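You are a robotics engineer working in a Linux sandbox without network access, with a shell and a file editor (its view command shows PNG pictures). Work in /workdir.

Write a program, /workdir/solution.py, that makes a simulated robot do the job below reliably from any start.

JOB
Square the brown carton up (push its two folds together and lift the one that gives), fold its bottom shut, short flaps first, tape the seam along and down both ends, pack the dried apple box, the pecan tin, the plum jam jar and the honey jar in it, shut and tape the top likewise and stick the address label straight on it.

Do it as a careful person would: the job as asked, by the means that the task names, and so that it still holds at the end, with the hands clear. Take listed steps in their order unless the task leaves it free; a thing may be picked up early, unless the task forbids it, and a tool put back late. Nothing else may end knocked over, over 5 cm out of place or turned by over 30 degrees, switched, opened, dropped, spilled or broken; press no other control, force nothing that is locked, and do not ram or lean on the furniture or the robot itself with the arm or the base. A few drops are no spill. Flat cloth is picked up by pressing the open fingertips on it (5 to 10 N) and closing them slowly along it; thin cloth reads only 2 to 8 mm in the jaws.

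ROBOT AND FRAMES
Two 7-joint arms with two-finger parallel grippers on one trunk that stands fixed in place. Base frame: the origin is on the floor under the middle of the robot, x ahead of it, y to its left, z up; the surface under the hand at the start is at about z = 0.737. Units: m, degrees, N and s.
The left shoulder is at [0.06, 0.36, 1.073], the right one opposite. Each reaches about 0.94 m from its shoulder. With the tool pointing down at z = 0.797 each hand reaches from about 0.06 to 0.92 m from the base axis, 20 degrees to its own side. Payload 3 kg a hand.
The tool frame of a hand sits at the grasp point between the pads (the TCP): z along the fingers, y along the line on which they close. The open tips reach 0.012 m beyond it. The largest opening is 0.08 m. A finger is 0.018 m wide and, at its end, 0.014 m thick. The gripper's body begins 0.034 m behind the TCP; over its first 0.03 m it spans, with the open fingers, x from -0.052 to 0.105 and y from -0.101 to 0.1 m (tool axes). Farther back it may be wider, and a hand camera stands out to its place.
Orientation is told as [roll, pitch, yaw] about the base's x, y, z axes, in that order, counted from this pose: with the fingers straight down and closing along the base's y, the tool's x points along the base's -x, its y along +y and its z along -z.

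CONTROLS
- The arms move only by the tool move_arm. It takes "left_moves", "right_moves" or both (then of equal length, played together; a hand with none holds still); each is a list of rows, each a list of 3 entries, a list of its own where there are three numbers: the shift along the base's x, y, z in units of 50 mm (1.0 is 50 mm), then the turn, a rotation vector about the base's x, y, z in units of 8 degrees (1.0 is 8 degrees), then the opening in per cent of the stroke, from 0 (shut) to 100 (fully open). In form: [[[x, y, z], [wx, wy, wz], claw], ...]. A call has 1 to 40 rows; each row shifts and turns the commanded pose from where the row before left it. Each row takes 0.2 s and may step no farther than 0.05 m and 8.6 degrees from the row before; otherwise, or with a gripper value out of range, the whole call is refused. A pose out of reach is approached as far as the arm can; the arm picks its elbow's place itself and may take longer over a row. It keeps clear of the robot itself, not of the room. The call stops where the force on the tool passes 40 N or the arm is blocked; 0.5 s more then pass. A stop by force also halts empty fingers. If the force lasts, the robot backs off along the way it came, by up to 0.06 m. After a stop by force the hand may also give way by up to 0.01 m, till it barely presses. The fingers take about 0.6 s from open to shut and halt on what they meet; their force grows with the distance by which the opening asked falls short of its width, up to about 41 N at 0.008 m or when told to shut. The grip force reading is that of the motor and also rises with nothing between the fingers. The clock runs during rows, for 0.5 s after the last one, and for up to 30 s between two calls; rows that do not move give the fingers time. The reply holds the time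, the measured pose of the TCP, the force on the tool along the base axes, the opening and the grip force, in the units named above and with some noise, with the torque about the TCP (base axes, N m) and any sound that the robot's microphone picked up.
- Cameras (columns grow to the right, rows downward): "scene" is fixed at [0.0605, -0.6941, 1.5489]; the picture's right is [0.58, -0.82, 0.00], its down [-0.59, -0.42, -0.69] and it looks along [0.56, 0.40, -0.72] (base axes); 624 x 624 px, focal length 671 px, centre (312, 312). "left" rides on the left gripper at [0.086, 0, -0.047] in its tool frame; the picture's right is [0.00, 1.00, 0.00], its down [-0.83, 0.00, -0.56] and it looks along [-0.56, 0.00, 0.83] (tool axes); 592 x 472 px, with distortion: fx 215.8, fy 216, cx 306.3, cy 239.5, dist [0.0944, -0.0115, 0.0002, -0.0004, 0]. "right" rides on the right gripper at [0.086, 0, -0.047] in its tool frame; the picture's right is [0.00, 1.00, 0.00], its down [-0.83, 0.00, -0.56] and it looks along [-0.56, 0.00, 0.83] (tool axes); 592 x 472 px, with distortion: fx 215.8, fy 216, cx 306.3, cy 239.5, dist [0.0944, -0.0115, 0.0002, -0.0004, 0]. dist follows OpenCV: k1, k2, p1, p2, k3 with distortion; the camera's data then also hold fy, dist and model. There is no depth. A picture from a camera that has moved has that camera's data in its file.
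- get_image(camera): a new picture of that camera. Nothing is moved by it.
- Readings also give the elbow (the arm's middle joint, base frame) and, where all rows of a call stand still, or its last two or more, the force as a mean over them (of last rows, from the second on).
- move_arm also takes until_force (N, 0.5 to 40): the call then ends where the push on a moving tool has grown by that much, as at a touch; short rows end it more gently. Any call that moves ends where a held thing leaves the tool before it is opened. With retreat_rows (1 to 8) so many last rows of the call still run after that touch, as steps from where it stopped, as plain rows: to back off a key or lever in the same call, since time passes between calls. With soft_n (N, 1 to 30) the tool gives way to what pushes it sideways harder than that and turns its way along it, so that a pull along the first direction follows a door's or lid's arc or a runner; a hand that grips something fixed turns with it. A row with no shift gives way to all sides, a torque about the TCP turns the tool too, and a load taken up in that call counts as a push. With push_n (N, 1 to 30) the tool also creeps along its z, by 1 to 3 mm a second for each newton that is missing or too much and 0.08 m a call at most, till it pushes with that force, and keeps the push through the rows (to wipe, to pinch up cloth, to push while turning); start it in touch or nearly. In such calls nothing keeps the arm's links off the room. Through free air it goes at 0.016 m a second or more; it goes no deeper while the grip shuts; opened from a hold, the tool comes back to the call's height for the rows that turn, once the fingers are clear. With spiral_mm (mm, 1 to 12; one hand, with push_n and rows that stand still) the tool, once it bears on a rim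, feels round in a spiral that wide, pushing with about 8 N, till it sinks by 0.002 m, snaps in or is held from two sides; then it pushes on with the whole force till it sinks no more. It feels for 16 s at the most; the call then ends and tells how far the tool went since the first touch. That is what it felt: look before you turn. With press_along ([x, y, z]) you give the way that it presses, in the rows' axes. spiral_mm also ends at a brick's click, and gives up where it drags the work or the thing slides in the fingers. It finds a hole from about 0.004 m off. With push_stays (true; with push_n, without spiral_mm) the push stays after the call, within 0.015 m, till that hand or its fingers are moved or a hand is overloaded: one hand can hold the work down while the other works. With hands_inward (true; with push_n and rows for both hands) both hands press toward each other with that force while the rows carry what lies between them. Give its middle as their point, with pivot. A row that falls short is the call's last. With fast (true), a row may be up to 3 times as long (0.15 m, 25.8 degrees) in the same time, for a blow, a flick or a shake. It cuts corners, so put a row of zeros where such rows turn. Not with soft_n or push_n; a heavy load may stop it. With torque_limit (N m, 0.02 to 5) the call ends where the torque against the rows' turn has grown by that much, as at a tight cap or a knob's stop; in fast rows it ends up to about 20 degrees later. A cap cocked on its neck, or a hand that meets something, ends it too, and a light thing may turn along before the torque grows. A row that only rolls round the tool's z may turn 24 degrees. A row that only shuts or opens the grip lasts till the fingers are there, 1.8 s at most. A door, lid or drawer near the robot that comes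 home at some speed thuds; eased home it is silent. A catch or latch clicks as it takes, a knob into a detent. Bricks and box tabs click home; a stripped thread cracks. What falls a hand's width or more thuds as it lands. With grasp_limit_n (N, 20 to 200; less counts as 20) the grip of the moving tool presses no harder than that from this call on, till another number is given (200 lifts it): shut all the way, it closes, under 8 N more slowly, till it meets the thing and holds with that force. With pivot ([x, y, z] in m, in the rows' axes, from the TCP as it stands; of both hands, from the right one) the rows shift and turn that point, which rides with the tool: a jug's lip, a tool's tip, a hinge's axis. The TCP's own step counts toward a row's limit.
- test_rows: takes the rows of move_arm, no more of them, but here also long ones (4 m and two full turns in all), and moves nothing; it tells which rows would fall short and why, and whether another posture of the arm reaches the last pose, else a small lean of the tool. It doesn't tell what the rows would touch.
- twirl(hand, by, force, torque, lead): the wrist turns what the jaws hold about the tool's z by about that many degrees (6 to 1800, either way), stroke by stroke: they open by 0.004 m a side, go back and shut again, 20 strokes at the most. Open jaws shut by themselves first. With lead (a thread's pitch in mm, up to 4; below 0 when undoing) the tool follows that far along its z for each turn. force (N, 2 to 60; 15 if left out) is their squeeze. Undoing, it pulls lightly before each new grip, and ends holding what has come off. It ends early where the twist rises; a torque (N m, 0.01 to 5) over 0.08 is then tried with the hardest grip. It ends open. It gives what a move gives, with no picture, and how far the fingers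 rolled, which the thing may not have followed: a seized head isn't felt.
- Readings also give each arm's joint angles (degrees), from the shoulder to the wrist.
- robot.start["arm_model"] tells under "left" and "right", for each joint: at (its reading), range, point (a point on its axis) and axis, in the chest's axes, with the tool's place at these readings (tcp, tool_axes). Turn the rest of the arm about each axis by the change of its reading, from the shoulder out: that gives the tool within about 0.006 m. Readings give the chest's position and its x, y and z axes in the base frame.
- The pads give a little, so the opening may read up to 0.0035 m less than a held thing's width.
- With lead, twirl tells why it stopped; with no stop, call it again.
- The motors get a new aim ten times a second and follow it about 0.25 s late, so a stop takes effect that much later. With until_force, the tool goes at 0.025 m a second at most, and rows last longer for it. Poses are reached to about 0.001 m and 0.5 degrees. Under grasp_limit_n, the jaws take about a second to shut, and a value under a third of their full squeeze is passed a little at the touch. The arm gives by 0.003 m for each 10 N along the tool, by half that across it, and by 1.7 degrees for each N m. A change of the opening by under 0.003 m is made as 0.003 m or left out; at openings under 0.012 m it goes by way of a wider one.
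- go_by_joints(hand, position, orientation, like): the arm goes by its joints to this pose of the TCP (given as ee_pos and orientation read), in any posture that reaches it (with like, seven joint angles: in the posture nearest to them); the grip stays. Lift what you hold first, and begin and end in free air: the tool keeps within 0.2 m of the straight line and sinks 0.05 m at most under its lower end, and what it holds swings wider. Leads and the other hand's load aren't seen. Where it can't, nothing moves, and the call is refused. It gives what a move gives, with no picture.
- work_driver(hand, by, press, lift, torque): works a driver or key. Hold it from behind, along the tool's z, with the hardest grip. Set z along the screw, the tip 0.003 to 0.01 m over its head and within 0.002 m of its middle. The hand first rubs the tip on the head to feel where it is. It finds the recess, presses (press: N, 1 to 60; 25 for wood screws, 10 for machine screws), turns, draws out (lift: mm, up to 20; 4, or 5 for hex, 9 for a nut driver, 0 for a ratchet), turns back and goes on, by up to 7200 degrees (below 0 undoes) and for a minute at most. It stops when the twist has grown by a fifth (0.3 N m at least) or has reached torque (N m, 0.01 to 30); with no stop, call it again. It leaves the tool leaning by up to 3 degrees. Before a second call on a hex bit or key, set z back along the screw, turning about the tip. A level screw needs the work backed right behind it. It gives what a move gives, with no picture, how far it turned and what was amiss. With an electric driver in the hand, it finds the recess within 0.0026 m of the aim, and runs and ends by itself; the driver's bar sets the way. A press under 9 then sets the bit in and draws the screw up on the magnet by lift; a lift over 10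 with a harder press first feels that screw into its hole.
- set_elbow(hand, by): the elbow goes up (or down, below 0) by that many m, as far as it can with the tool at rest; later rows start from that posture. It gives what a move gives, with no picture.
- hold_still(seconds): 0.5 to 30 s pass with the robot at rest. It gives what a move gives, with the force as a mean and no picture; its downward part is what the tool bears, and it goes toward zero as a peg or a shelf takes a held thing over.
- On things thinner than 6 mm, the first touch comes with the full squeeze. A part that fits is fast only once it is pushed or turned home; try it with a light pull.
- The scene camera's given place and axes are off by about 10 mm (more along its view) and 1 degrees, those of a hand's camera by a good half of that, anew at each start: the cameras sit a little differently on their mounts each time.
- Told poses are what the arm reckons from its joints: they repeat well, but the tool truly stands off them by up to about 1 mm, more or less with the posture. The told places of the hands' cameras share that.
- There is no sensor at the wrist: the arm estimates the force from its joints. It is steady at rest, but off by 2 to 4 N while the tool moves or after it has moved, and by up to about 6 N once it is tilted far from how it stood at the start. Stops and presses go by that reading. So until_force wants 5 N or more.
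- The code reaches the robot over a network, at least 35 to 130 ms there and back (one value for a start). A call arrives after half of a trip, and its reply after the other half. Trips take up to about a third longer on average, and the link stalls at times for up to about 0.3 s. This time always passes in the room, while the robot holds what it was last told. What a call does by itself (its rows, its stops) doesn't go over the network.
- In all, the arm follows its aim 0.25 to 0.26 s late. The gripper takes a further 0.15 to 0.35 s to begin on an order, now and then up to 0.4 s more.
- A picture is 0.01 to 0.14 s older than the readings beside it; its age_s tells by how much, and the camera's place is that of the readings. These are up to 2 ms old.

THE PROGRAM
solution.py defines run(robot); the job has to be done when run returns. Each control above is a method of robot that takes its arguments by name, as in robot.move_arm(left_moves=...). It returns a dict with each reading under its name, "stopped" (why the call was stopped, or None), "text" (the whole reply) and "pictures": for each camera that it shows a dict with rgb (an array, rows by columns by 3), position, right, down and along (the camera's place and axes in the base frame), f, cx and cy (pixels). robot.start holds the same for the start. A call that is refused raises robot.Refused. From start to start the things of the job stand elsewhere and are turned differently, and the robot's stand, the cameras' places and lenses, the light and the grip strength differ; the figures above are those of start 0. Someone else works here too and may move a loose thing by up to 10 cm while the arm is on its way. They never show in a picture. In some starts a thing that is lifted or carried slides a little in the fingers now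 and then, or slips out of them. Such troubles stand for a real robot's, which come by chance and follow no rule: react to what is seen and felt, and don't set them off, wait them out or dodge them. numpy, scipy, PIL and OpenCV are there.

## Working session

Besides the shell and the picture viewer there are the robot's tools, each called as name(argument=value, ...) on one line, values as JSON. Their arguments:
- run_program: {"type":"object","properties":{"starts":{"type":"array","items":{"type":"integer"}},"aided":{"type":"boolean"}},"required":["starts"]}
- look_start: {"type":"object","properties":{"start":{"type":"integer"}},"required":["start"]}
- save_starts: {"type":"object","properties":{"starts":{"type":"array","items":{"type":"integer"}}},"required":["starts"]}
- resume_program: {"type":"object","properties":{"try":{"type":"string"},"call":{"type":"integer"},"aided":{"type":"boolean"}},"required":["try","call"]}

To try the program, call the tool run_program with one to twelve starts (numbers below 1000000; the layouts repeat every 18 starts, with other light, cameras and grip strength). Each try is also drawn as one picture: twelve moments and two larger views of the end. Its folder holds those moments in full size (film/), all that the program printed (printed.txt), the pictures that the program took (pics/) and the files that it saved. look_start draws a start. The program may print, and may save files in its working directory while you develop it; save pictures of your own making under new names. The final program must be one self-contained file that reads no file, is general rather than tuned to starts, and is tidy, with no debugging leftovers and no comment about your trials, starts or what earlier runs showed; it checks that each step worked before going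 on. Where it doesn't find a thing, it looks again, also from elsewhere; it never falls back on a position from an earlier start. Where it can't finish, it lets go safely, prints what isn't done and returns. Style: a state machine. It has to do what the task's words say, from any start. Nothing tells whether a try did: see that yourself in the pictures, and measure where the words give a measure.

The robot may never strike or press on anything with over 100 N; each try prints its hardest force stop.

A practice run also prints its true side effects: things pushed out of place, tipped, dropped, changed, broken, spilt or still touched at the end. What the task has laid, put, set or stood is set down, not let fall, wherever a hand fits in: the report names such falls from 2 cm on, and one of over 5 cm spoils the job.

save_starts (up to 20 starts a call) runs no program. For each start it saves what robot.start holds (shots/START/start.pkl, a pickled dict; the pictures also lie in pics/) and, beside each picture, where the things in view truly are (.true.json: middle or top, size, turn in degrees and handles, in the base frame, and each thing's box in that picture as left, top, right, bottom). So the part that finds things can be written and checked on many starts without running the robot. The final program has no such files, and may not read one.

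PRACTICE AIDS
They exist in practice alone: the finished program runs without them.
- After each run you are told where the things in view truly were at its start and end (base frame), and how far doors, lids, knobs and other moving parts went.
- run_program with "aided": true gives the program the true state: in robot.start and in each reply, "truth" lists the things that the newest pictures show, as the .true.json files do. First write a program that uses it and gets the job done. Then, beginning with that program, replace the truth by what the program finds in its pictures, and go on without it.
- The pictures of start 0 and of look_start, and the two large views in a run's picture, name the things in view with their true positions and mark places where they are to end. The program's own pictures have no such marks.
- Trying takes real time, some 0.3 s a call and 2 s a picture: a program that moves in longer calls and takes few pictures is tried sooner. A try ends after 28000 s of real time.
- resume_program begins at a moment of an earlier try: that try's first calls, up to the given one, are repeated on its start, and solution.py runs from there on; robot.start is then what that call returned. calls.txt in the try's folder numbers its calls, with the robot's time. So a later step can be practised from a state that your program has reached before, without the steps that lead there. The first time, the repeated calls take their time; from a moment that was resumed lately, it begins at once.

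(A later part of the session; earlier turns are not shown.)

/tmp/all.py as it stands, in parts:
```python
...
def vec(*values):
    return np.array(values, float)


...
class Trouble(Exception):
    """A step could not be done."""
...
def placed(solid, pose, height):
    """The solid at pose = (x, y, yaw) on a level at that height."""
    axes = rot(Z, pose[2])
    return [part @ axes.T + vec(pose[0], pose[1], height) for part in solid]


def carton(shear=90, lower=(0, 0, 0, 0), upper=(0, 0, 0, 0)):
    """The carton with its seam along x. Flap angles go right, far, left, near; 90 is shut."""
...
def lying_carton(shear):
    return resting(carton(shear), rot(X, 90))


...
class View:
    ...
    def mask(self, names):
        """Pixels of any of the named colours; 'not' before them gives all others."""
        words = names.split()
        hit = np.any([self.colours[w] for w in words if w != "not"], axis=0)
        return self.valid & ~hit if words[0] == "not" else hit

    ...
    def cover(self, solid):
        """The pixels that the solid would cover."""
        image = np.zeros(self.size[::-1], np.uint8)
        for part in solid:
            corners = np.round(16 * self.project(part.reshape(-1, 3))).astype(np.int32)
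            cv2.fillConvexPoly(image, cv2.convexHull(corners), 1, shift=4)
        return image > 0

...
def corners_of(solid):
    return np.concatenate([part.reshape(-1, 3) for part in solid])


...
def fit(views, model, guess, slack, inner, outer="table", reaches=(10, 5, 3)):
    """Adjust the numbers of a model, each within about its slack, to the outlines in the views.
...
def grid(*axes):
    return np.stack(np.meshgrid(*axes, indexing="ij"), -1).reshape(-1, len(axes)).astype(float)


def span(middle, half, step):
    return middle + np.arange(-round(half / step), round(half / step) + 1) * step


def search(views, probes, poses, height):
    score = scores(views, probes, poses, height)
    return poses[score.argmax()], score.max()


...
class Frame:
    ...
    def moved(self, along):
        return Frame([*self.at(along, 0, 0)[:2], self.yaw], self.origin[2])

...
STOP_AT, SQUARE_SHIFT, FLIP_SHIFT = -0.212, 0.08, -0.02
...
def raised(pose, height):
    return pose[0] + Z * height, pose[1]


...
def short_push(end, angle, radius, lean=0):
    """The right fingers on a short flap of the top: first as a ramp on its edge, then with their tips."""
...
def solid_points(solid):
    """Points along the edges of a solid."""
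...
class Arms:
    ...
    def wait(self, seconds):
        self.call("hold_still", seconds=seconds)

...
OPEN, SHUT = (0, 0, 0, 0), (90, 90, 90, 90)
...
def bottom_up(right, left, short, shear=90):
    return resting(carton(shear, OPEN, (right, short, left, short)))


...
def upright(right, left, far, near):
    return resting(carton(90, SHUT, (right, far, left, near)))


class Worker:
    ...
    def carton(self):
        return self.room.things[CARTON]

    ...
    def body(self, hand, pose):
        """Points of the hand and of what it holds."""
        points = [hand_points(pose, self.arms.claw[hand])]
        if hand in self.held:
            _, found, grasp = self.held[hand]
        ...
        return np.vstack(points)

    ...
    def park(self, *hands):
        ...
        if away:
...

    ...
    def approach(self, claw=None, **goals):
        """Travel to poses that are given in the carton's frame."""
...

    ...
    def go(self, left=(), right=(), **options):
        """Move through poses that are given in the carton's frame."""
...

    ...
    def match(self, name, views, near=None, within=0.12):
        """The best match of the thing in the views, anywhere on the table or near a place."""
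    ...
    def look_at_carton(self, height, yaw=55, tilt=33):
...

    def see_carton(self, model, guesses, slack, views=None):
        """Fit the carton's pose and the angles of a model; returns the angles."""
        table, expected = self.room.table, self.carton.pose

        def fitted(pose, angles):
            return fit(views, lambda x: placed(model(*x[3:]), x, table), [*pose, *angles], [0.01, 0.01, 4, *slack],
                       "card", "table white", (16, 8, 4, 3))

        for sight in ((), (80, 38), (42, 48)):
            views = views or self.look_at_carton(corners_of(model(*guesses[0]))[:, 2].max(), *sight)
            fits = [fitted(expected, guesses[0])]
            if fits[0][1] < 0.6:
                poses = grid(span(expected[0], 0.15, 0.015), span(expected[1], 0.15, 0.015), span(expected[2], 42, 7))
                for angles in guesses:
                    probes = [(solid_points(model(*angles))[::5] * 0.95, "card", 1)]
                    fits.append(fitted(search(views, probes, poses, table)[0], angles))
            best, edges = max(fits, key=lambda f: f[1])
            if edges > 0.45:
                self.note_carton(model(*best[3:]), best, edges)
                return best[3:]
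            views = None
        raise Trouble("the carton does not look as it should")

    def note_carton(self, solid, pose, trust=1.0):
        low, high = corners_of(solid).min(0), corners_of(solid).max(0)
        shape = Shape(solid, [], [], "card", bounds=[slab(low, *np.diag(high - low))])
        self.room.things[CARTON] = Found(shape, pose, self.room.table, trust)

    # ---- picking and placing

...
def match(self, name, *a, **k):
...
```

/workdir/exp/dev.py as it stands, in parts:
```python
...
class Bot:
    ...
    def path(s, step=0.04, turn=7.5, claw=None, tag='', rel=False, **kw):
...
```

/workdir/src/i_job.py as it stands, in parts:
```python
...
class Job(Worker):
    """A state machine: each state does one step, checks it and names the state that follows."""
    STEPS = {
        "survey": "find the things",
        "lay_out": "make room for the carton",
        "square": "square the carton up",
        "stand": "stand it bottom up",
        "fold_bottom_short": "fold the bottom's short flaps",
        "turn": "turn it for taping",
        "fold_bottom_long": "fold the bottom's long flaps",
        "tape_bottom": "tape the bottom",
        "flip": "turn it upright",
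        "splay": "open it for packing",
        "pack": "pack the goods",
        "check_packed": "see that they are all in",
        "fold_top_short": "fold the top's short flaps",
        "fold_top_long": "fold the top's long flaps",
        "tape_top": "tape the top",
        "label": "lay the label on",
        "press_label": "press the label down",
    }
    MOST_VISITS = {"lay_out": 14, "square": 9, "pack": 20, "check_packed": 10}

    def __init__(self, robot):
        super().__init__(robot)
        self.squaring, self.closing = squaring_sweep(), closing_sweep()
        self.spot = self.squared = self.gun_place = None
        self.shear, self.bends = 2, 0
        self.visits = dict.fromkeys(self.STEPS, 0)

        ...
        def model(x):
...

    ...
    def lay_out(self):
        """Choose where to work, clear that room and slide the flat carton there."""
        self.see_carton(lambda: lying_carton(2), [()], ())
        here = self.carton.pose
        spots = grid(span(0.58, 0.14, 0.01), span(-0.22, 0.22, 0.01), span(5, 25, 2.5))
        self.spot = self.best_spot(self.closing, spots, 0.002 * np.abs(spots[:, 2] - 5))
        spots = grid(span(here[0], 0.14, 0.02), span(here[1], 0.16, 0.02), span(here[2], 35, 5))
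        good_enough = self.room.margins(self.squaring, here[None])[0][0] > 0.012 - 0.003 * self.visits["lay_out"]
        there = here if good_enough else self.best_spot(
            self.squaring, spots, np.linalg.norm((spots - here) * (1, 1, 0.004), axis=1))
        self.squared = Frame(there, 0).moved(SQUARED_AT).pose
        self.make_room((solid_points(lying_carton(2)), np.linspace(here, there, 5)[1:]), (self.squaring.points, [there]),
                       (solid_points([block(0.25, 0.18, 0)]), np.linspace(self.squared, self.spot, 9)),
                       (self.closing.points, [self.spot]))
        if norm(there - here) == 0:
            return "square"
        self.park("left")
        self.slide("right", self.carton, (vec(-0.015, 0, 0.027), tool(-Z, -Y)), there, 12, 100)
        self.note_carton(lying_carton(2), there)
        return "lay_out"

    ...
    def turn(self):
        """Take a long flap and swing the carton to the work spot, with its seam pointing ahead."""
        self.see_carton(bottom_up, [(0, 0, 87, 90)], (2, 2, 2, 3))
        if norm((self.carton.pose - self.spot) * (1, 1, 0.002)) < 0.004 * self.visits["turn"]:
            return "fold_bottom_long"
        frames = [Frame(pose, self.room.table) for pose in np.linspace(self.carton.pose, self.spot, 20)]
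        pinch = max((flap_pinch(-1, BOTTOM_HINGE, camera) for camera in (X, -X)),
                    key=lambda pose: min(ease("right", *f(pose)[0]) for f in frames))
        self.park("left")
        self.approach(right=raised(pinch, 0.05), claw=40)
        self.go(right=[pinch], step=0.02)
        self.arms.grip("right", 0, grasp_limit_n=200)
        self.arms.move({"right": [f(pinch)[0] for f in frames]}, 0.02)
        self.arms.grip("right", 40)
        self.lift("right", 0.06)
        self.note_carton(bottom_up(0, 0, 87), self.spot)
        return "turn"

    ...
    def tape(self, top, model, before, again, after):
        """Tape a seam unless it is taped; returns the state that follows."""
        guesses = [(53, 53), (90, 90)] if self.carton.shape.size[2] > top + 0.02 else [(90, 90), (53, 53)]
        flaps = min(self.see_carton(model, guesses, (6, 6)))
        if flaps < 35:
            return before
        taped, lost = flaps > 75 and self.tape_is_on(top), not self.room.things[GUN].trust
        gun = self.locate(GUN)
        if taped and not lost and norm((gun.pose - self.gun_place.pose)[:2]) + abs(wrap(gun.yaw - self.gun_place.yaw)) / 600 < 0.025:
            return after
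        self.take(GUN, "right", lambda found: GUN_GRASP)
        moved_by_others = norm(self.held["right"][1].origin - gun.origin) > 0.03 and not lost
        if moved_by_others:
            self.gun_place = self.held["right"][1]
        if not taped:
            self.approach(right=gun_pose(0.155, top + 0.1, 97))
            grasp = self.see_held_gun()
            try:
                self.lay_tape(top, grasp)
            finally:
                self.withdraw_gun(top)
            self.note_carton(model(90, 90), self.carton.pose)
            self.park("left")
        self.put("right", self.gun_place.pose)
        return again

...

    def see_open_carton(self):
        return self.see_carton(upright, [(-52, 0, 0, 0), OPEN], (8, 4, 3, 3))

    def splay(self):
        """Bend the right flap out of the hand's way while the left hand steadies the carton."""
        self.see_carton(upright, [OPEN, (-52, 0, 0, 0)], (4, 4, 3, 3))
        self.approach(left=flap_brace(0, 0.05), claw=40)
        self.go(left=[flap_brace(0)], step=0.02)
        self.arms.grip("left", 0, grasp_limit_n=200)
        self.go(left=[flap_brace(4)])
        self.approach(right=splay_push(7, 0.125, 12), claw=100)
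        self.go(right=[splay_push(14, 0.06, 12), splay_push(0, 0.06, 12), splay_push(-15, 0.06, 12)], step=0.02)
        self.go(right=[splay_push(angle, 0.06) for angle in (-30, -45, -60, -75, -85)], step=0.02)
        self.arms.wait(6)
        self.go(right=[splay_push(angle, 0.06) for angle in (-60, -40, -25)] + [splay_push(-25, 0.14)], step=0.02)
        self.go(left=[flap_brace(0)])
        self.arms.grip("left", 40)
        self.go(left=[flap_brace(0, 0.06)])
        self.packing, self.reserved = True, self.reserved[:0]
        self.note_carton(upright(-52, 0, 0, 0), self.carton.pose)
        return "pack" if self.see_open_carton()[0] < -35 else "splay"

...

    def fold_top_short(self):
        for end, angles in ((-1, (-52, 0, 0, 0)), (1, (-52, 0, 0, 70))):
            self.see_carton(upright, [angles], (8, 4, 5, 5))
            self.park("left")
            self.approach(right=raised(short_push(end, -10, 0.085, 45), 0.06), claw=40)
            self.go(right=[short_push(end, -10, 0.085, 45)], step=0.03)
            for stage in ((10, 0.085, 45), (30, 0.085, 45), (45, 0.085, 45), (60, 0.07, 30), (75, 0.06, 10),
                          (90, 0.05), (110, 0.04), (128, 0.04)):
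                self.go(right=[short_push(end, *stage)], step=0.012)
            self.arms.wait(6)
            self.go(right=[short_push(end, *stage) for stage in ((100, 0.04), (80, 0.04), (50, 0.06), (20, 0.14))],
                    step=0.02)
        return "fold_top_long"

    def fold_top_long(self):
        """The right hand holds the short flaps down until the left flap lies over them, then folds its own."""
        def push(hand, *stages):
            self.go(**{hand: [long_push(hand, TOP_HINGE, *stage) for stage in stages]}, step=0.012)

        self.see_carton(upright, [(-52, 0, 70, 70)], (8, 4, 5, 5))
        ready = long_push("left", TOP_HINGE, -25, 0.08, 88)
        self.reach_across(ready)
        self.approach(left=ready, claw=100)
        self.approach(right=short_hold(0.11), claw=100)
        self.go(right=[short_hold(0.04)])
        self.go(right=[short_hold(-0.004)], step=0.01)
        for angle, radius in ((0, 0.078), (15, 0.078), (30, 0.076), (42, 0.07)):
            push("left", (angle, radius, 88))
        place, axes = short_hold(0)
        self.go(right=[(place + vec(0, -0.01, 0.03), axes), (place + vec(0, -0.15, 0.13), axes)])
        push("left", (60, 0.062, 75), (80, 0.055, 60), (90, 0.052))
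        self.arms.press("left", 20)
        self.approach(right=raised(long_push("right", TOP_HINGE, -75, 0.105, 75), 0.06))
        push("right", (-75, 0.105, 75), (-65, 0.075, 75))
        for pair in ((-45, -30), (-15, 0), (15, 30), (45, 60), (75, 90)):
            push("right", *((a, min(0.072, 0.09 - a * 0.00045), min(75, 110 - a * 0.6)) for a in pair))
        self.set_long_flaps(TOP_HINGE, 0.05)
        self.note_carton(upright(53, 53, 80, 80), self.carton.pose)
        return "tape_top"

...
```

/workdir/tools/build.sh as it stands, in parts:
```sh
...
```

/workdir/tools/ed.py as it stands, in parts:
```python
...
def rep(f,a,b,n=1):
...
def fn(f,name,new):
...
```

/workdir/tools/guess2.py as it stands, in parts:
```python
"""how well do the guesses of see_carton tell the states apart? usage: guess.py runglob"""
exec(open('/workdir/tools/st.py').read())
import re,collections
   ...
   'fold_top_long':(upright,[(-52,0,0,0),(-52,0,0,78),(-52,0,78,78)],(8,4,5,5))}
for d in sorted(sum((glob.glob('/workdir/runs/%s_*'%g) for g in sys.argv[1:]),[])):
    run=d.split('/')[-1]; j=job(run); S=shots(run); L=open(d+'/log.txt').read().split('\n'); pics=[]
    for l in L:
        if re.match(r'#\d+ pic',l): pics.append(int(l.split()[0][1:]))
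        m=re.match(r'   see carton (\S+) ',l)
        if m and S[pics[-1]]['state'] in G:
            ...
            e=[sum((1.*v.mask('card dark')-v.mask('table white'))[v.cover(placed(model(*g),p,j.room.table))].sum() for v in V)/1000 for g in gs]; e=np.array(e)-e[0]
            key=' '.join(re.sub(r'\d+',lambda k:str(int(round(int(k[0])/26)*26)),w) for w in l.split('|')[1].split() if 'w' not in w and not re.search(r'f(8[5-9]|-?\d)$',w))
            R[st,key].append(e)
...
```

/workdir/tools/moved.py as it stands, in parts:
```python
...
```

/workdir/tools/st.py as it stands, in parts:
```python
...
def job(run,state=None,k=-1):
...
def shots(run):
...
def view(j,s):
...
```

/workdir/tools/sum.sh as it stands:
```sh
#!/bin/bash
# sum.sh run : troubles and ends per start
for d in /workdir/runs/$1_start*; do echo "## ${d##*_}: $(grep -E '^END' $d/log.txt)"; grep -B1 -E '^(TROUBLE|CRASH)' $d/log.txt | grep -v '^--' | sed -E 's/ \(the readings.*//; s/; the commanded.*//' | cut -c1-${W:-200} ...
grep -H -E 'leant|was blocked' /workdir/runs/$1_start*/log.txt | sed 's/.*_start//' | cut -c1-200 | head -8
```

```bash
cd /workdir && cat > /tmp/e9.py <<'EOF'
import sys; sys.path.insert(0,'tools')
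from ed import *
fn('h','see_carton','''
    def see_carton(self, model, guesses, slack, views=None):
        """Fit the carton's pose and a model's angles, from the guess that covers it best; returns the angles."""
        table, expected = self.room.table, self.carton.pose

        def fitted(pose, angles):
            return fit(views, lambda x: placed(model(*x[3:]), x, table), [*pose, *angles], [0.01, 0.01, 4, *slack],
                       "card", "table white", (16, 8, 4, 3))

        def covered(pose, angles):
            solid = placed(model(*angles), pose, table)
            return sum((1.0 * view.mask("card dark") - view.mask("table white"))[view.cover(solid)].sum() for view in views)

        for sight in ((), (80, 38), (42, 48)):
            views = views or self.look_at_carton(corners_of(model(*guesses[0]))[:, 2].max(), *sight)
            fits = [fitted(expected, guesses[0])]
            if fits[0][1] < 0.6:
                poses = grid(span(expected[0], 0.15, 0.015), span(expected[1], 0.15, 0.015), span(expected[2], 42, 7))
                for angles in guesses:
                    probes = [(solid_points(model(*angles))[::5] * 0.95, "card", 1)]
                    fits.append(fitted(search(views, probes, poses, table)[0], angles))
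            pose = max(fits, key=lambda f: f[1])[0][:3]
            best, edges = fitted(pose, guesses[np.argmax([covered(pose, angles) for angles in guesses])])
            if edges > 0.45:
                self.note_carton(model(*best[3:]), best, edges)
                return best[3:]
            views = None
        raise Trouble("the carton does not look as it should")
''')
rep('i','''        guesses = [(53, 53), (90, 90)] if self.carton.shape.size[2] > top + 0.02 else [(90, 90), (53, 53)]
        flaps = min(self.see_carton(model, guesses, (6, 6)))''','''        flaps = min(self.see_carton(model, [(53, 53), (90, 90), (0, 0)], (6, 6)))''')
rep('i','''        self.see_carton(bottom_up, [(0, 0, 87, 90)], (2, 2, 2, 3))
        if norm''','''        if self.see_carton(bottom_up, [(0, 0, 87, 90), (0, 0, 0, 90)], (2, 2, 2, 3))[2] < 70:
            return "fold_bottom_short"
        if norm''')
fn('i','fold_top_short','''
    def fold_top_short(self):
        for end in (-1, 1):
            self.see_top_flaps()
            self.park("left")
            self.approach(right=raised(short_push(end, -10, 0.085, 45), 0.06), claw=40)
            self.go(right=[short_push(end, -10, 0.085, 45)], step=0.03)
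            for stage in ((10, 0.085, 45), (25, 0.085, 42), (40, 0.085, 40), (60, 0.07, 28), (75, 0.06, 10)):
                with contextlib.suppress(FellShort):
                    self.go(right=[short_push(end, *stage)], step=0.012)
            for stage in ((90, 0.05), (110, 0.04), (128, 0.04)):
                self.go(right=[short_push(end, *stage)], step=0.012)
            self.arms.wait(6)
            self.go(right=[short_push(end, *stage) for stage in ((100, 0.04), (80, 0.04), (50, 0.06), (20, 0.14))],
                    step=0.02)
        return "fold_top_long"
''')
rep('i','''    def fold_top_short(self):''','''    def see_top_flaps(self):
        """The angles of the top's right, left, far and near flap."""
        guesses = [(right, left, far, near) for far, near in ((0, 0), (0, 78), (78, 78)) for right, left in ((-52, 0), (0, 0))]
        return self.see_carton(upright, guesses + [(-52, 53, 85, 85), (53, 53, 85, 85)], (8, 4, 4, 4))

    def fold_top_short(self):''')
rep('i','''        self.see_carton(upright, [(-52, 0, 70, 70)], (8, 4, 5, 5))
''','''        if min(self.see_top_flaps()[2:]) < 55:
            return "fold_top_short"
''')
fn('i','see_open_carton','')
rep('i','self.see_open_carton()','self.see_top_flaps()',0)
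rep('i','self.see_carton(upright, [OPEN, (-52, 0, 0, 0)], (4, 4, 3, 3))','self.see_top_flaps()')
rep('i','"square": 9','"square": 12')
import re
p='/workdir/src/i_job.py'; s=open(p).read()
m=re.search(r'    def see_top_flaps.*?\n\n',s,re.S); s=s.replace(m[0],''); s=s.replace('    def splay(self):',m[0]+'    def splay(self):'); open(p,'w').write(s)
EOF
python3 /tmp/e9.py; cat > tools/seeall.py <<'EOF'
"""re-run the carton looks of past runs offline. usage: seeall.py runglobs"""
exec(open('/workdir/tools/st.py').read())
import re,collections
log=lambda *a:0
R=collections.defaultdict(list); rng=np.random.default_rng(0)
G={'square':lambda j:j.see_carton(lying_carton,[(s,) for s in (j.shear,2,20,45,70,90)],[6]),
   'turn':lambda j:j.see_carton(bottom_up,[(0,0,87,90),(0,0,0,90)],(2,2,2,3)),
   'tape_bottom':lambda j:j.see_carton(lambda r,l:bottom_up(r,l,88),[(53,53),(90,90),(0,0)],(6,6)),
   'tape_top':lambda j:j.see_carton(lambda r,l:upright(r,l,85,85),[(53,53),(90,90),(0,0)],(6,6))}
for k in 'splay pack fold_top_short fold_top_long'.split(): G[k]=Job.see_top_flaps
for d in sorted(sum((glob.glob('/workdir/runs/%s_*'%g) for g in sys.argv[1:]),[])):
    run=d.split('/')[-1]; j=job(run); S=shots(run); L=open(d+'/log.txt').read().split('\n'); pics=[]; j.shear=2
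    for l in L:
        if re.match(r'#\d+ pic',l): pics.append(int(l.split()[0][1:]))
        m=re.match(r'   see carton (\S+) ',l)
        if m and S[pics[-1]]['state'] in G:
            st=S[pics[-1]]['state']; V=[view(j,S[n]) for n in pics[-2:]]; p=vec(*map(float,m[1].split(',')))
            j.note_carton(lying_carton(2),p+rng.normal(size=3)*(.005,.005,1.5)); j.look_at_carton=lambda *a:V; t0=time.time()
            key=' '.join(re.sub(r'\d+',lambda k:str(int(round(int(k[0])/26)*26)),w) for w in l.split('|')[1].split() if ('w' not in w or st=='square') and not re.search(r'f(8[5-9]|-?\d)$',w))
            try: a=G[st](j)
            except Trouble: print('FAIL',run,pics[-1],l); continue
            j.shear=90; R[st,key].append([*(j.carton.pose-p)*(1000,1000,1),*a,j.carton.trust*100,(time.time()-t0)*10])
for k,v in sorted(R.items()):
    v=np.array(v); print(k,len(v),' '.join('%.0f..%.0f'%x for x in zip(v.min(0),v.max(0))))
EOF
time python3 tools/seeall.py 068 071
```

```text
('fold_top_long', 'ftf-52 ltf78 rtf78') 12 -0..1 -1..0 -0..0 -50..-47 -2..1 78..78 78..78 69..85 1..10
('fold_top_short', 'ftf-52') 12 -0..1 -0..0 -0..0 -50..-47 -0..1 -2..-0 -1..78 62..77 1..1
('fold_top_short', 'ftf-52 ltf26 rtf78') 2 -0..0 -0..-0 0..0 -50..-50 1..1 15..15 78..78 64..67 1..10
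('fold_top_short', 'ftf-52 rtf78') 12 -0..2 -1..0 -0..0 -50..-47 -1..1 -3..1 1..78 65..83 1..1
('pack', 'ftf-52') 54 -1..1 -0..1 -0..0 -50..-47 -1..2 -2..2 -1..78 54..79 1..10
('splay', '') 13 -2..1 -0..0 -0..0 0..2 0..2 -2..1 -1..78 62..83 9..11
('splay', 'ftf-52') 13 -1..0 -1..0 -0..0 -50..-47 -1..1 -2..2 -1..2 60..77 1..1
('square', 'lw0') 15 -0..0 -0..0 -0..0 2..2 47..91 1..8
('square', 'lw104') 15 -0..0 -0..0 -0..0 92..94 47..79 1..8
('square', 'lw26') 5 -1..0 -0..0 -0..0 19..34 54..75 7..8
('square', 'lw52') 1 -0..-0 0..0 -0..-0 44..44 68..68 1..1
('tape_bottom', '') 16 -1..1 -0..0 -0..0 81..93 85..92 57..81 1..4
('tape_bottom', 'bbf52 fbf52') 15 -1..0 -0..1 -0..0 51..60 52..54 63..79 1..1
('tape_top', '') 10 -0..0 -0..0 -0..0 83..88 90..93 78..94 1..1
('tape_top', 'btf52 ftf52') 17 -1..1 -1..0 -0..0 49..54 52..58 54..95 1..4
('turn', '') 30 -0..0 -0..1 -0..0 -2..2 -2..2 87..87 87..91 52..80 1..3
real	1m33.598s
user	1m34.032s
sys	0m1.342s
```

```bash
cd /workdir && tools/build.sh dev MAXT=5; cat >> tools/sum.sh <<'EOF'
python3 /workdir/tools/moved.py $1 | cut -c1-300
EOF
sed -i 's/| cut -c1-200 | head -8/| sed -E "s# (M[-0-9.,]+|[a-z]+-?[0-9]+|c[-0-9,]+)\\b##g" | cut -c1-150 | head -12/' tools/sum.sh
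```

```text
(no output)
```

run_program(starts=[1004,1022,1058,1032,1035,1043,1009,1011], aided=true)

```text
start 1004: the program ran to its end; ended at 1234 s after 603 calls; force stops 0; side effects: none; picture: runs/072_start1004/film.png
truly, at the start (base frame, m): brown carton middle [0.48, -0.347, 0.746], turned -83.0 degrees; dried apple box middle [0.462, 0.089, 0.761], turned -113.0 degrees; brown carton inside top [0.436, -0.353, 0.832], turned -83.0 degrees; pecan tin middle [0.577, -0.002, 0.759], turned 118.0 degrees; plum jam jar middle [0.489, -0.14, 0.772], turned -73.0 degrees; honey jar middle [0.435, -0.057, 0.772], turned -179.0 degrees; address label middle [0.701, -0.041, 0.819], turned -99.0 degrees; label feeder middle [0.727, -0.045, 0.781], turned -99.0 degrees; brown carton back bottom flap middle [0.407, -0.527, 0.756], turned to 0.0 degrees (shut 90.0, open 0.0); brown carton front bottom flap middle [0.387, -0.358, 0.746], turned to 0.0 degrees (shut 90.0, open 0.0); brown carton back wall middle [0.5, -0.516, 0.756], turned to 178.0 degrees (shut 90.0, open 0.0); brown carton left bottom flap middle [0.386, -0.323, 0.753], turned to 0.0 degrees (shut 90.0, open 0.0); brown carton left wall middle [0.476, -0.312, 0.753], turned to 2.0 degrees (shut 90.0, open 0.0); brown carton back top flap middle [0.594, -0.504, 0.756], turned to 0.0 degrees (shut 90.0, open 0.0); brown carton front top flap middle [0.573, -0.336, 0.746], turned to 0.0 degrees (shut 90.0, open 0.0); brown carton left top flap middle [0.565, -0.301, 0.753], turned to 0.0 degrees (shut 90.0, open 0.0)
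truly, at the end (base frame, m): brown carton middle [0.506, -0.477, 0.796], turned -177.0 degrees; address label middle [0.498, -0.348, 0.849], turned -86.0 degrees; brown carton front top flap middle [0.503, -0.434, 0.847], turned to 90.2 degrees (shut 90.0, open 0.0); brown carton right top flap middle [0.419, -0.394, 0.843], turned to 90.0 degrees (shut 90.0, open 0.0); brown carton right wall middle [0.376, -0.398, 0.796], turned to 87.8 degrees (shut 90.0, open 0.0); brown carton back top flap middle [0.492, -0.347, 0.847], turned to 90.2 degrees (shut 90.0, open 0.0); red tape gun middle [0.588, -0.706, 0.773], turned -1.0 degrees; brown carton left top flap middle [0.576, -0.387, 0.843], turned to 90.0 degrees (shut 90.0, open 0.0)
truly, parts that move: brown carton back bottom flap turns from 90 (shut) to 0 (open) degrees: 0 at the start, 0 to 90.3 on the way, 90 at the end; brown carton front bottom flap turns from 90 (shut) to 0 (open) degrees: 0 at the start, -0.3 to 90.3 on the way, 90 at the end; brown carton back wall turns from 90 (shut) to 0 (open) degrees: 178 at the start, 45 to 178 on the way, 92.2 at the end; brown carton left bottom flap turns from 90 (shut) to 0 (open) degrees: 0 at the start, 0 to 147.2 on the way, 89.7 at the end; brown carton left wall turns from 90 (shut) to 0 (open) degrees: 2 at the start, 2 to 135 on the way, 87.8 at the end; brown carton back top flap turns from 90 (shut) to 0 (open) degrees: 0 at the start, -5.7 to 90.3 on the way, 90.2 at the end; brown carton front top flap turns from 90 (shut) to 0 (open) degrees: 0 at the start, -85.9 to 90.3 on the way, 90.2 at the end; brown carton left top flap turns from 90 (shut) to 0 (open) degrees: 0 at the start, -0.9 to 132.8 on the way, 90 at the end
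Trying to pack the goods: stopped in row 4 (right hand): the held thing left the tool; the commanded pose is now the measured one
The carton is packed, taped and labelled.

start 1022: the program ran to its end; ended at 411 s after 191 calls; force stops 0; side effects: pp jam on the floor; pp jam was dropped, not set down; picture: runs/072_start1022/film.png
truly, at the start (base frame, m): brown carton middle [0.48, -0.347, 0.735], turned -83.0 degrees; dried apple box middle [0.462, 0.089, 0.751], turned -113.0 degrees; brown carton inside top [0.436, -0.353, 0.822], turned -83.0 degrees; pecan tin middle [0.577, -0.002, 0.749], turned 118.0 degrees; plum jam jar middle [0.489, -0.14, 0.762], turned -73.0 degrees; honey jar middle [0.435, -0.057, 0.762], turned -179.0 degrees; address label middle [0.701, -0.041, 0.809], turned -99.0 degrees; brown carton back wall middle [0.5, -0.516, 0.745], turned to 178.0 degrees (shut 90.0, open 0.0); brown carton back top flap middle [0.594, -0.504, 0.745], turned to 0.0 degrees (shut 90.0, open 0.0); brown carton back bottom flap middle [0.407, -0.527, 0.745], turned to 0.0 degrees (shut 90.0, open 0.0); brown carton right bottom flap middle [0.415, -0.562, 0.738], turned to -0.0 degrees (shut 90.0, open 0.0); brown carton left wall middle [0.476, -0.312, 0.742], turned to 2.0 degrees (shut 90.0, open 0.0); brown carton front top flap middle [0.573, -0.336, 0.735], turned to 0.0 degrees (shut 90.0, open 0.0); brown carton front bottom flap middle [0.387, -0.358, 0.735], turned to 0.0 degrees (shut 90.0, open 0.0); brown carton left top flap middle [0.565, -0.301, 0.742], turned to 0.0 degrees (shut 90.0, open 0.0); label feeder middle [0.727, -0.045, 0.771], turned -99.0 degrees
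truly, at the end (base frame, m): brown carton middle [0.48, -0.347, 0.735], turned -83.0 degrees; dried apple box middle [0.462, 0.089, 0.751], turned -113.0 degrees; brown carton inside top [0.436, -0.353, 0.822], turned -83.0 degrees; pecan tin middle [0.577, -0.002, 0.749], turned 118.0 degrees; plum jam jar middle [0.445, -0.127, 0.022], turned -71.0 degrees; honey jar middle [0.435, -0.057, 0.762], turned -179.0 degrees; address label middle [0.701, -0.041, 0.809], turned -99.0 degrees; brown carton right bottom flap middle [0.415, -0.562, 0.738], turned to -0.0 degrees (shut 90.0, open 0.0); brown carton back bottom flap middle [0.407, -0.527, 0.745], turned to 0.0 degrees (shut 90.0, open 0.0); brown carton back wall middle [0.5, -0.516, 0.745], turned to 178.0 degrees (shut 90.0, open 0.0); red tape gun middle [0.586, -0.704, 0.763], turned -1.0 degrees; strainer hopper middle [0.721, 0.425, 0.77], turned -96.0 degrees; label feeder middle [0.727, -0.045, 0.771], turned -99.0 degrees; brown carton back top flap middle [0.594, -0.504, 0.745], turned to 0.0 degrees (shut 90.0, open 0.0)
truly, parts that move: brown carton back wall turns from 90 (shut) to 0 (open) degrees: 178 at the start, 178 to 178 on the way, 178 at the end; brown carton back top flap turns from 90 (shut) to 0 (open) degrees: 0 at the start, 0 to 0 on the way, 0 at the end; brown carton back bottom flap turns from 90 (shut) to 0 (open) degrees: 0 at the start, 0 to 0 on the way, 0 at the end; brown carton right bottom flap turns from 90 (shut) to 0 (open) degrees: -0 at the start, -0 to -0 on the way, -0 at the end; brown carton left wall turns from 90 (shut) to 0 (open) degrees: 2 at the start, 2 to 2 on the way, 2 at the end; brown carton front top flap turns from 90 (shut) to 0 (open) degrees: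 0 at the start, 0 to 0 on the way, 0 at the end; brown carton front bottom flap turns from 90 (shut) to 0 (open) degrees: 0 at the start, 0 to 0 on the way, 0 at the end; brown carton left top flap turns from 90 (shut) to 0 (open) degrees: 0 at the start, 0 to 0 on the way, 0 at the end
Trying to make room for the carton: the plum jam jar is nowhere to be seen
Trying to make room for the carton: the plum jam jar is nowhere to be seen
Trying to make room for the carton: the plum jam jar is nowhere to be seen
Trying to make room for the carton: the plum jam jar is nowhere to be seen
Trying to make room for the carton: the plum jam jar is nowhere to be seen

start 1058: the program ran to its end; ended at 1106 s after 560 calls; force stops 0; side effects: none; picture: runs/072_start1058/film.png
truly, at the start (base frame, m): brown carton middle [0.48, -0.347, 0.735], turned -83.0 degrees; dried apple box middle [0.462, 0.089, 0.75], turned -113.0 degrees; brown carton inside top [0.436, -0.353, 0.821], turned -83.0 degrees; pecan tin middle [0.577, -0.002, 0.748], turned 118.0 degrees; plum jam jar middle [0.489, -0.14, 0.761], turned -73.0 degrees; honey jar middle [0.435, -0.057, 0.761], turned -179.0 degrees; address label middle [0.701, -0.041, 0.808], turned -99.0 degrees; label feeder middle [0.727, -0.045, 0.77], turned -99.0 degrees; brown carton back wall middle [0.5, -0.516, 0.744], turned to 178.0 degrees (shut 90.0, open 0.0); brown carton left wall middle [0.476, -0.312, 0.741], turned to 2.0 degrees (shut 90.0, open 0.0); brown carton back bottom flap middle [0.407, -0.527, 0.744], turned to 0.0 degrees (shut 90.0, open 0.0); brown carton back top flap middle [0.594, -0.504, 0.744], turned to 0.0 degrees (shut 90.0, open 0.0); brown carton front bottom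 flap middle [0.387, -0.358, 0.735], turned to 0.0 degrees (shut 90.0, open 0.0); brown carton front top flap middle [0.573, -0.336, 0.735], turned to 0.0 degrees (shut 90.0, open 0.0); brown carton left bottom flap middle [0.386, -0.323, 0.741], turned to 0.0 degrees (shut 90.0, open 0.0); brown carton left top flap middle [0.565, -0.301, 0.741], turned to 0.0 degrees (shut 90.0, open 0.0)
truly, at the end (base frame, m): brown carton middle [0.508, -0.479, 0.785], turned -178.0 degrees; address label middle [0.504, -0.352, 0.838], turned -88.0 degrees; brown carton front top flap middle [0.506, -0.436, 0.836], turned to 90.2 degrees (shut 90.0, open 0.0); brown carton right top flap middle [0.423, -0.394, 0.832], turned to 90.0 degrees (shut 90.0, open 0.0); brown carton right wall middle [0.38, -0.397, 0.785], turned to 87.8 degrees (shut 90.0, open 0.0); brown carton back top flap middle [0.496, -0.349, 0.836], turned to 90.2 degrees (shut 90.0, open 0.0); red tape gun middle [0.588, -0.705, 0.762], turned -1.0 degrees; brown carton left top flap middle [0.58, -0.391, 0.832], turned to 90.0 degrees (shut 90.0, open 0.0)
truly, parts that move: brown carton back wall turns from 90 (shut) to 0 (open) degrees: 178 at the start, 45 to 178 on the way, 92.2 at the end; brown carton left wall turns from 90 (shut) to 0 (open) degrees: 2 at the start, 2 to 135 on the way, 87.8 at the end; brown carton back bottom flap turns from 90 (shut) to 0 (open) degrees: 0 at the start, 0 to 90.3 on the way, 90 at the end; brown carton back top flap turns from 90 (shut) to 0 (open) degrees: 0 at the start, -5.7 to 90.3 on the way, 90.2 at the end; brown carton front bottom flap turns from 90 (shut) to 0 (open) degrees: 0 at the start, -0.1 to 90.3 on the way, 90 at the end; brown carton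 front top flap turns from 90 (shut) to 0 (open) degrees: 0 at the start, -86.4 to 90.3 on the way, 90.2 at the end; brown carton left bottom flap turns from 90 (shut) to 0 (open) degrees: 0 at the start, -0.1 to 145.8 on the way, 89.7 at the end; brown carton left top flap turns from 90 (shut) to 0 (open) degrees: 0 at the start, -2.2 to 134.4 on the way, 90 at the end
The carton is packed, taped and labelled.

start 1032: the program ran to its end; ended at 397 s after 231 calls; force stops 0; side effects: pp carton right is still touched; picture: runs/072_start1032/film.png
truly, at the start (base frame, m): brown carton middle [0.454, -0.181, 0.75], turned -70.0 degrees; dried apple box middle [0.344, 0.191, 0.766], turned -89.0 degrees; brown carton inside top [0.412, -0.197, 0.837], turned -70.0 degrees; pecan tin middle [0.448, 0.237, 0.764], turned -69.0 degrees; plum jam jar middle [0.493, 0.058, 0.777], turned -89.0 degrees; honey jar middle [0.394, 0.026, 0.777], turned -93.0 degrees; address label middle [0.597, 0.122, 0.824], turned -79.0 degrees; brown carton back top flap middle [0.601, -0.308, 0.76], turned to 0.0 degrees (shut 90.0, open 0.0); brown carton back wall middle [0.513, -0.341, 0.76], turned to 178.0 degrees (shut 90.0, open 0.0); brown carton front top flap middle [0.542, -0.149, 0.75], turned to 0.0 degrees (shut 90.0, open 0.0); brown carton left top flap middle [0.526, -0.117, 0.757], turned to 0.0 degrees (shut 90.0, open 0.0); brown carton left wall middle [0.442, -0.148, 0.757], turned to 2.0 degrees (shut 90.0, open 0.0); label feeder middle [0.623, 0.127, 0.786], turned -79.0 degrees; brown carton back bottom flap middle [0.425, -0.373, 0.76], turned to 0.0 degrees (shut 90.0, open 0.0); brown carton front bottom flap middle [0.366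, -0.214, 0.75], turned to 0.0 degrees (shut 90.0, open 0.0); brown carton left bottom flap middle [0.357, -0.179, 0.757], turned to 0.0 degrees (shut 90.0, open 0.0)
truly, at the end (base frame, m): brown carton middle [0.465, -0.26, 0.75], turned -73.0 degrees; dried apple box middle [0.344, 0.191, 0.766], turned -89.0 degrees; pecan tin middle [0.448, 0.237, 0.764], turned -69.0 degrees; address label middle [0.597, 0.122, 0.824], turned -79.0 degrees; brown carton left wall middle [0.419, -0.105, 0.826], turned to 118.5 degrees (shut 90.0, open 0.0); brown carton right wall middle [0.489, -0.337, 0.828], turned to 118.5 degrees (shut 90.0, open 0.0); brown carton left top flap middle [0.505, -0.079, 0.826], turned to 0.0 degrees (shut 90.0, open 0.0); brown carton left bottom flap middle [0.332, -0.13, 0.826], turned to 0.0 degrees (shut 90.0, open 0.0); brown carton right top flap middle [0.575, -0.312, 0.828], turned to 0.0 degrees (shut 90.0, open 0.0); brown carton right bottom flap middle [0.402, -0.363, 0.828], turned to 0.0 degrees (shut 90.0, open 0.0); brown carton back wall middle [0.442, -0.182, 0.903], turned to 61.5 degrees (shut 90.0, open 0.0); brown carton back top flap middle [0.532, -0.155, 0.903], turned to 0.1 degrees (shut 90.0, open 0.0); brown carton back bottom flap middle [0.352, -0.209, 0.903], turned to 0.1 degrees (shut 90.0, open 0.0); brown carton front top flap middle [0.555, -0.233, 0.751], turned to 0.1 degrees (shut 90.0, open 0.0); brown carton front bottom flap middle [0.375, -0.287, 0.751], turned to 0.2 degrees (shut 90.0, open 0.0); label feeder middle [0.623, 0.127, 0.786], turned -79.0 degrees
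truly, parts that move: brown carton back top flap turns from 90 (shut) to 0 (open) degrees: 0 at the start, 0 to 0.1 on the way, 0.1 at the end; brown carton back wall turns from 90 (shut) to 0 (open) degrees: 178 at the start, 61.5 to 178 on the way, 61.5 at the end; brown carton front top flap turns from 90 (shut) to 0 (open) degrees: 0 at the start, 0 to 0.2 on the way, 0.1 at the end; brown carton left top flap turns from 90 (shut) to 0 (open) degrees: 0 at the start, 0 to 0 on the way, 0 at the end; brown carton left wall turns from 90 (shut) to 0 (open) degrees: 2 at the start, 2 to 118.5 on the way, 118.5 at the end; brown carton back bottom flap turns from 90 (shut) to 0 (open) degrees: 0 at the start, 0 to 0.1 on the way, 0.1 at the end; brown carton front bottom flap turns from 90 (shut) to 0 (open) degrees: 0 at the start, 0 to 0.2 on the way, 0.2 at the end; brown carton left bottom flap turns from 90 (shut) to 0 (open) degrees: 0 at the start, 0 to 0 on the way, 0 at the end
Trying to square the carton up: the left hand did not get where it was sent
Trying to square the carton up: the right hand did not get where it was sent
Trying to square the carton up: the left hand did not get where it was sent
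Trying to square the carton up: the left hand did not get where it was sent
Trying to square the carton up: the left hand did not get where it was sent

start 1035: the program ran to its end; ended at 1238 s after 591 calls; force stops 0; side effects: none; picture: runs/072_start1035/film.png
truly, at the start (base frame, m): brown carton middle [0.593, -0.285, 0.75], turned -94.0 degrees; dried apple box middle [0.54, 0.137, 0.766], turned -176.0 degrees; brown carton inside top [0.548, -0.282, 0.837], turned -94.0 degrees; pecan tin middle [0.601, 0.01, 0.764], turned 22.0 degrees; plum jam jar middle [0.474, -0.06, 0.777], turned -155.0 degrees; honey jar middle [0.611, -0.112, 0.777], turned -3.0 degrees; address label middle [0.721, 0.023, 0.824], turned -77.0 degrees; label feeder middle [0.746, 0.028, 0.786], turned -77.0 degrees; brown carton front bottom flap middle [0.499, -0.279, 0.75], turned to 0.0 degrees (shut 90.0, open 0.0); brown carton left bottom flap middle [0.505, -0.244, 0.757], turned to 0.0 degrees (shut 90.0, open 0.0); brown carton back bottom flap middle [0.487, -0.448, 0.76], turned to 0.0 degrees (shut 90.0, open 0.0); brown carton left wall middle [0.595, -0.25, 0.757], turned to 2.0 degrees (shut 90.0, open 0.0); brown carton back wall middle [0.581, -0.455, 0.76], turned to 178.0 degrees (shut 90.0, open 0.0); brown carton left top flap middle [0.685, -0.257, 0.757], turned to 0.0 degrees (shut 90.0, open 0.0); brown carton front top flap middle [0.686, -0.292, 0.75], turned to 0.0 degrees (shut 90.0, open 0.0); brown carton back top flap middle [0.674, -0.461, 0.76], turned to 0.0 degrees (shut 90.0, open 0.0)
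truly, at the end (base frame, m): brown carton middle [0.548, -0.295, 0.801], turned -170.0 degrees; address label middle [0.527, -0.168, 0.853], turned -80.0 degrees; red tape gun middle [0.529, -0.686, 0.778], turned 9.0 degrees
truly, parts that move: brown carton front bottom flap turns from 90 (shut) to 0 (open) degrees: 0 at the start, 0 to 90.3 on the way, 90 at the end; brown carton left bottom flap turns from 90 (shut) to 0 (open) degrees: 0 at the start, 0 to 146.6 on the way, 89.7 at the end; brown carton back bottom flap turns from 90 (shut) to 0 (open) degrees: 0 at the start, 0 to 90.3 on the way, 90 at the end; brown carton left wall turns from 90 (shut) to 0 (open) degrees: 2 at the start, 2 to 135 on the way, 87.8 at the end; brown carton back wall turns from 90 (shut) to 0 (open) degrees: 178 at the start, 45 to 178 on the way, 92.2 at the end; brown carton left top flap turns from 90 (shut) to 0 (open) degrees: 0 at the start, -0.3 to 133 on the way, 90 at the end; brown carton front top flap turns from 90 (shut) to 0 (open) degrees: 0 at the start, -85.7 to 90.3 on the way, 90.2 at the end; brown carton back top flap turns from 90 (shut) to 0 (open) degrees: 0 at the start, -5 to 90.3 on the way, 90.2 at the end
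The carton is packed, taped and labelled.

start 1043: the program ran to its end; ended at 1105 s after 565 calls; force stops 0; side effects: none; picture: runs/072_start1043/film.png
truly, at the start (base frame, m): brown carton middle [0.495, -0.173, 0.739], turned -94.0 degrees; dried apple box middle [0.4, 0.125, 0.754], turned -91.0 degrees; brown carton inside top [0.451, -0.17, 0.825], turned -94.0 degrees; pecan tin middle [0.503, 0.151, 0.752], turned -2.0 degrees; plum jam jar middle [0.503, 0.234, 0.765], turned -37.0 degrees; honey jar middle [0.397, 0.006, 0.765], turned 71.0 degrees; address label middle [0.616, 0.051, 0.812], turned -90.0 degrees; brown carton left wall middle [0.497, -0.138, 0.746], turned to 2.0 degrees (shut 90.0, open 0.0); brown carton left bottom flap middle [0.408, -0.132, 0.746], turned to 0.0 degrees (shut 90.0, open 0.0); brown carton front bottom flap middle [0.401, -0.167, 0.739], turned to 0.0 degrees (shut 90.0, open 0.0); brown carton back wall middle [0.484, -0.342, 0.749], turned to 178.0 degrees (shut 90.0, open 0.0); brown carton left top flap middle [0.587, -0.144, 0.746], turned to 0.0 degrees (shut 90.0, open 0.0); brown carton front top flap middle [0.589, -0.179, 0.739], turned to 0.0 degrees (shut 90.0, open 0.0); brown carton back bottom flap middle [0.39, -0.336, 0.749], turned to 0.0 degrees (shut 90.0, open 0.0); brown carton back top flap middle [0.578, -0.349, 0.749], turned to 0.0 degrees (shut 90.0, open 0.0); brown carton right wall middle [0.482, -0.378, 0.742], turned to 2.0 degrees (shut 90.0, open 0.0)
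truly, at the end (base frame, m): brown carton middle [0.544, -0.34, 0.789], turned -177.0 degrees; address label middle [0.535, -0.212, 0.842], turned -87.0 degrees; red tape gun middle [0.549, -0.615, 0.766], turned 22.0 degrees
truly, parts that move: brown carton left wall turns from 90 (shut) to 0 (open) degrees: 2 at the start, 2 to 135 on the way, 87.8 at the end; brown carton left bottom flap turns from 90 (shut) to 0 (open) degrees: 0 at the start, 0 to 146.4 on the way, 89.7 at the end; brown carton front bottom flap turns from 90 (shut) to 0 (open) degrees: 0 at the start, -0.2 to 90.3 on the way, 90 at the end; brown carton back wall turns from 90 (shut) to 0 (open) degrees: 178 at the start, 45 to 178 on the way, 92.2 at the end; brown carton left top flap turns from 90 (shut) to 0 (open) degrees: 0 at the start, -0.2 to 132.4 on the way, 90 at the end; brown carton front top flap turns from 90 (shut) to 0 (open) degrees: 0 at the start, -86.4 to 90.3 on the way, 90.2 at the end; brown carton back bottom flap turns from 90 (shut) to 0 (open) degrees: 0 at the start, 0 to 90.3 on the way, 90 at the end; brown carton back top flap turns from 90 (shut) to 0 (open) degrees: 0 at the start, -5.8 to 90.3 on the way, 90.3 at the end
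The carton is packed, taped and labelled.

start 1009: the program ran to its end; ended at 1135 s after 590 calls; force stops 0; side effects: none; picture: runs/072_start1009/film.png
truly, at the start (base frame, m): brown carton middle [0.588, -0.268, 0.75], turned -81.0 degrees; dried apple box middle [0.553, 0.027, 0.765], turned -87.0 degrees; brown carton inside top [0.544, -0.275, 0.836], turned -81.0 degrees; pecan tin middle [0.668, 0.029, 0.763], turned -162.0 degrees; plum jam jar middle [0.579, -0.08, 0.776], turned 87.0 degrees; honey jar middle [0.465, -0.135, 0.776], turned -51.0 degrees; address label middle [0.849, -0.068, 0.823], turned -77.0 degrees; brown carton back bottom flap middle [0.521, -0.45, 0.76], turned to 0.0 degrees (shut 90.0, open 0.0); brown carton right bottom flap middle [0.53, -0.484, 0.753], turned to -0.0 degrees (shut 90.0, open 0.0); brown carton back wall middle [0.614, -0.436, 0.76], turned to 178.0 degrees (shut 90.0, open 0.0); brown carton front bottom flap middle [0.495, -0.282, 0.75], turned to 0.0 degrees (shut 90.0, open 0.0); brown carton left bottom flap middle [0.493, -0.247, 0.757], turned to 0.0 degrees (shut 90.0, open 0.0); brown carton back top flap middle [0.706, -0.422, 0.76], turned to 0.0 degrees (shut 90.0, open 0.0); brown carton left wall middle [0.582, -0.233, 0.757], turned to 2.0 degrees (shut 90.0, open 0.0); brown carton front top flap middle [0.68, -0.254, 0.75], turned to 0.0 degrees (shut 90.0, open 0.0); brown carton left top flap middle [0.671, -0.22, 0.757], turned to 0.0 degrees (shut 90.0, open 0.0)
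truly, at the end (base frame, m): brown carton middle [0.607, -0.389, 0.884], turned -1.0 degrees; brown carton inside top [0.608, -0.302, 0.929], turned -1.0 degrees; pecan tin middle [0.668, 0.029, 0.763], turned -162.0 degrees; plum jam jar middle [0.66, 0.139, 0.776], turned 87.0 degrees; honey jar middle [0.56, 0.16, 0.776], turned -52.0 degrees; address label middle [0.849, -0.068, 0.823], turned -77.0 degrees; brown carton front bottom flap middle [0.608, -0.345, 0.935], turned to 90.2 degrees (shut 90.0, open 0.0); brown carton left bottom flap middle [0.532, -0.302, 0.931], turned to 90.0 degrees (shut 90.0, open 0.0); brown carton left wall middle [0.489, -0.3, 0.884], turned to 88.5 degrees (shut 90.0, open 0.0)
truly, parts that move: brown carton back bottom flap turns from 90 (shut) to 0 (open) degrees: 0 at the start, 0 to 90.3 on the way, 90.3 at the end; brown carton right bottom flap turns from 90 (shut) to 0 (open) degrees: -0 at the start, -0 to 143.4 on the way, 90 at the end; brown carton back wall turns from 90 (shut) to 0 (open) degrees: 178 at the start, 45 to 178 on the way, 91.5 at the end; brown carton front bottom flap turns from 90 (shut) to 0 (open) degrees: 0 at the start, -0.1 to 90.3 on the way, 90.2 at the end; brown carton left bottom flap turns from 90 (shut) to 0 (open) degrees: 0 at the start, -0.1 to 146.6 on the way, 90 at the end; brown carton back top flap turns from 90 (shut) to 0 (open) degrees: 0 at the start, -0.5 to 1 on the way, 0.6 at the end; brown carton left wall turns from 90 (shut) to 0 (open) degrees: 2 at the start, 2 to 135 on the way, 88.5 at the end; brown carton front top flap turns from 90 (shut) to 0 (open) degrees: 0 at the start, 0 to 1.8 on the way, 1 at the end
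Trying to find the things: the leaflet is nowhere to be seen
Trying to find the things: the leaflet is nowhere to be seen
Trying to find the things: the leaflet is nowhere to be seen
Trying to find the things: the leaflet is nowhere to be seen
Not done: tape the bottom; turn it upright; open it for packing; pack the goods; see that they are all in; fold the top's short flaps; fold the top's long flaps; tape the top; lay the label on; press the label down

start 1011: the program ran to its end; ended at 1188 s after 612 calls; force stops 1, the hardest at 40 N; side effects: none; picture: runs/072_start1011/film.png
truly, at the start (base frame, m): brown carton middle [0.637, -0.069, 0.736], turned -83.0 degrees; dried apple box middle [0.531, 0.323, 0.752], turned 49.0 degrees; brown carton inside top [0.593, -0.075, 0.823], turned -83.0 degrees; pecan tin middle [0.662, 0.188, 0.75], turned 19.0 degrees; plum jam jar middle [0.628, 0.27, 0.763], turned 92.0 degrees; honey jar middle [0.555, 0.163, 0.763], turned 120.0 degrees; address label middle [0.788, 0.193, 0.81], turned -109.0 degrees; brown carton back bottom flap middle [0.565, -0.25, 0.746], turned to 0.0 degrees (shut 90.0, open 0.0); brown carton right bottom flap middle [0.574, -0.284, 0.739], turned to -0.0 degrees (shut 90.0, open 0.0); brown carton front bottom flap middle [0.544, -0.081, 0.736], turned to 0.0 degrees (shut 90.0, open 0.0); brown carton left bottom flap middle [0.543, -0.046, 0.743], turned to 0.0 degrees (shut 90.0, open 0.0); brown carton back wall middle [0.658, -0.238, 0.746], turned to 178.0 degrees (shut 90.0, open 0.0); brown carton left wall middle [0.633, -0.035, 0.743], turned to 2.0 degrees (shut 90.0, open 0.0); brown carton back top flap middle [0.752, -0.226, 0.746],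 turned to 0.0 degrees (shut 90.0, open 0.0); brown carton front top flap middle [0.73, -0.058, 0.736], turned to 0.0 degrees (shut 90.0, open 0.0); brown carton left top flap middle [0.722, -0.023, 0.743], turned to 0.0 degrees (shut 90.0, open 0.0)
truly, at the end (base frame, m): brown carton middle [0.595, -0.302, 0.787], turned 174.0 degrees; address label middle [0.61, -0.173, 0.84], turned -96.0 degrees
truly, parts that move: brown carton back bottom flap turns from 90 (shut) to 0 (open) degrees: 0 at the start, 0 to 90.3 on the way, 90 at the end; brown carton right bottom flap turns from 90 (shut) to 0 (open) degrees: -0 at the start, -0 to 145.3 on the way, 89.7 at the end; brown carton front bottom flap turns from 90 (shut) to 0 (open) degrees: 0 at the start, 0 to 90.3 on the way, 90 at the end; brown carton left bottom flap turns from 90 (shut) to 0 (open) degrees: 0 at the start, 0 to 147 on the way, 89.7 at the end; brown carton back wall turns from 90 (shut) to 0 (open) degrees: 178 at the start, 45 to 178 on the way, 91.9 at the end; brown carton left wall turns from 90 (shut) to 0 (open) degrees: 2 at the start, 2 to 135 on the way, 88.1 at the end; brown carton back top flap turns from 90 (shut) to 0 (open) degrees: 0 at the start, -5.1 to 90.3 on the way, 90.2 at the end; brown carton front top flap turns from 90 (shut) to 0 (open) degrees: 0 at the start, -85.9 to 90.3 on the way, 90.2 at the end
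Trying to square the carton up: stopped in row 3 (right hand): the force on the tool passed its limit at 40 N (the readings are from after the stop); the commanded pose is now the measured one
The carton is packed, taped and labelled.
```

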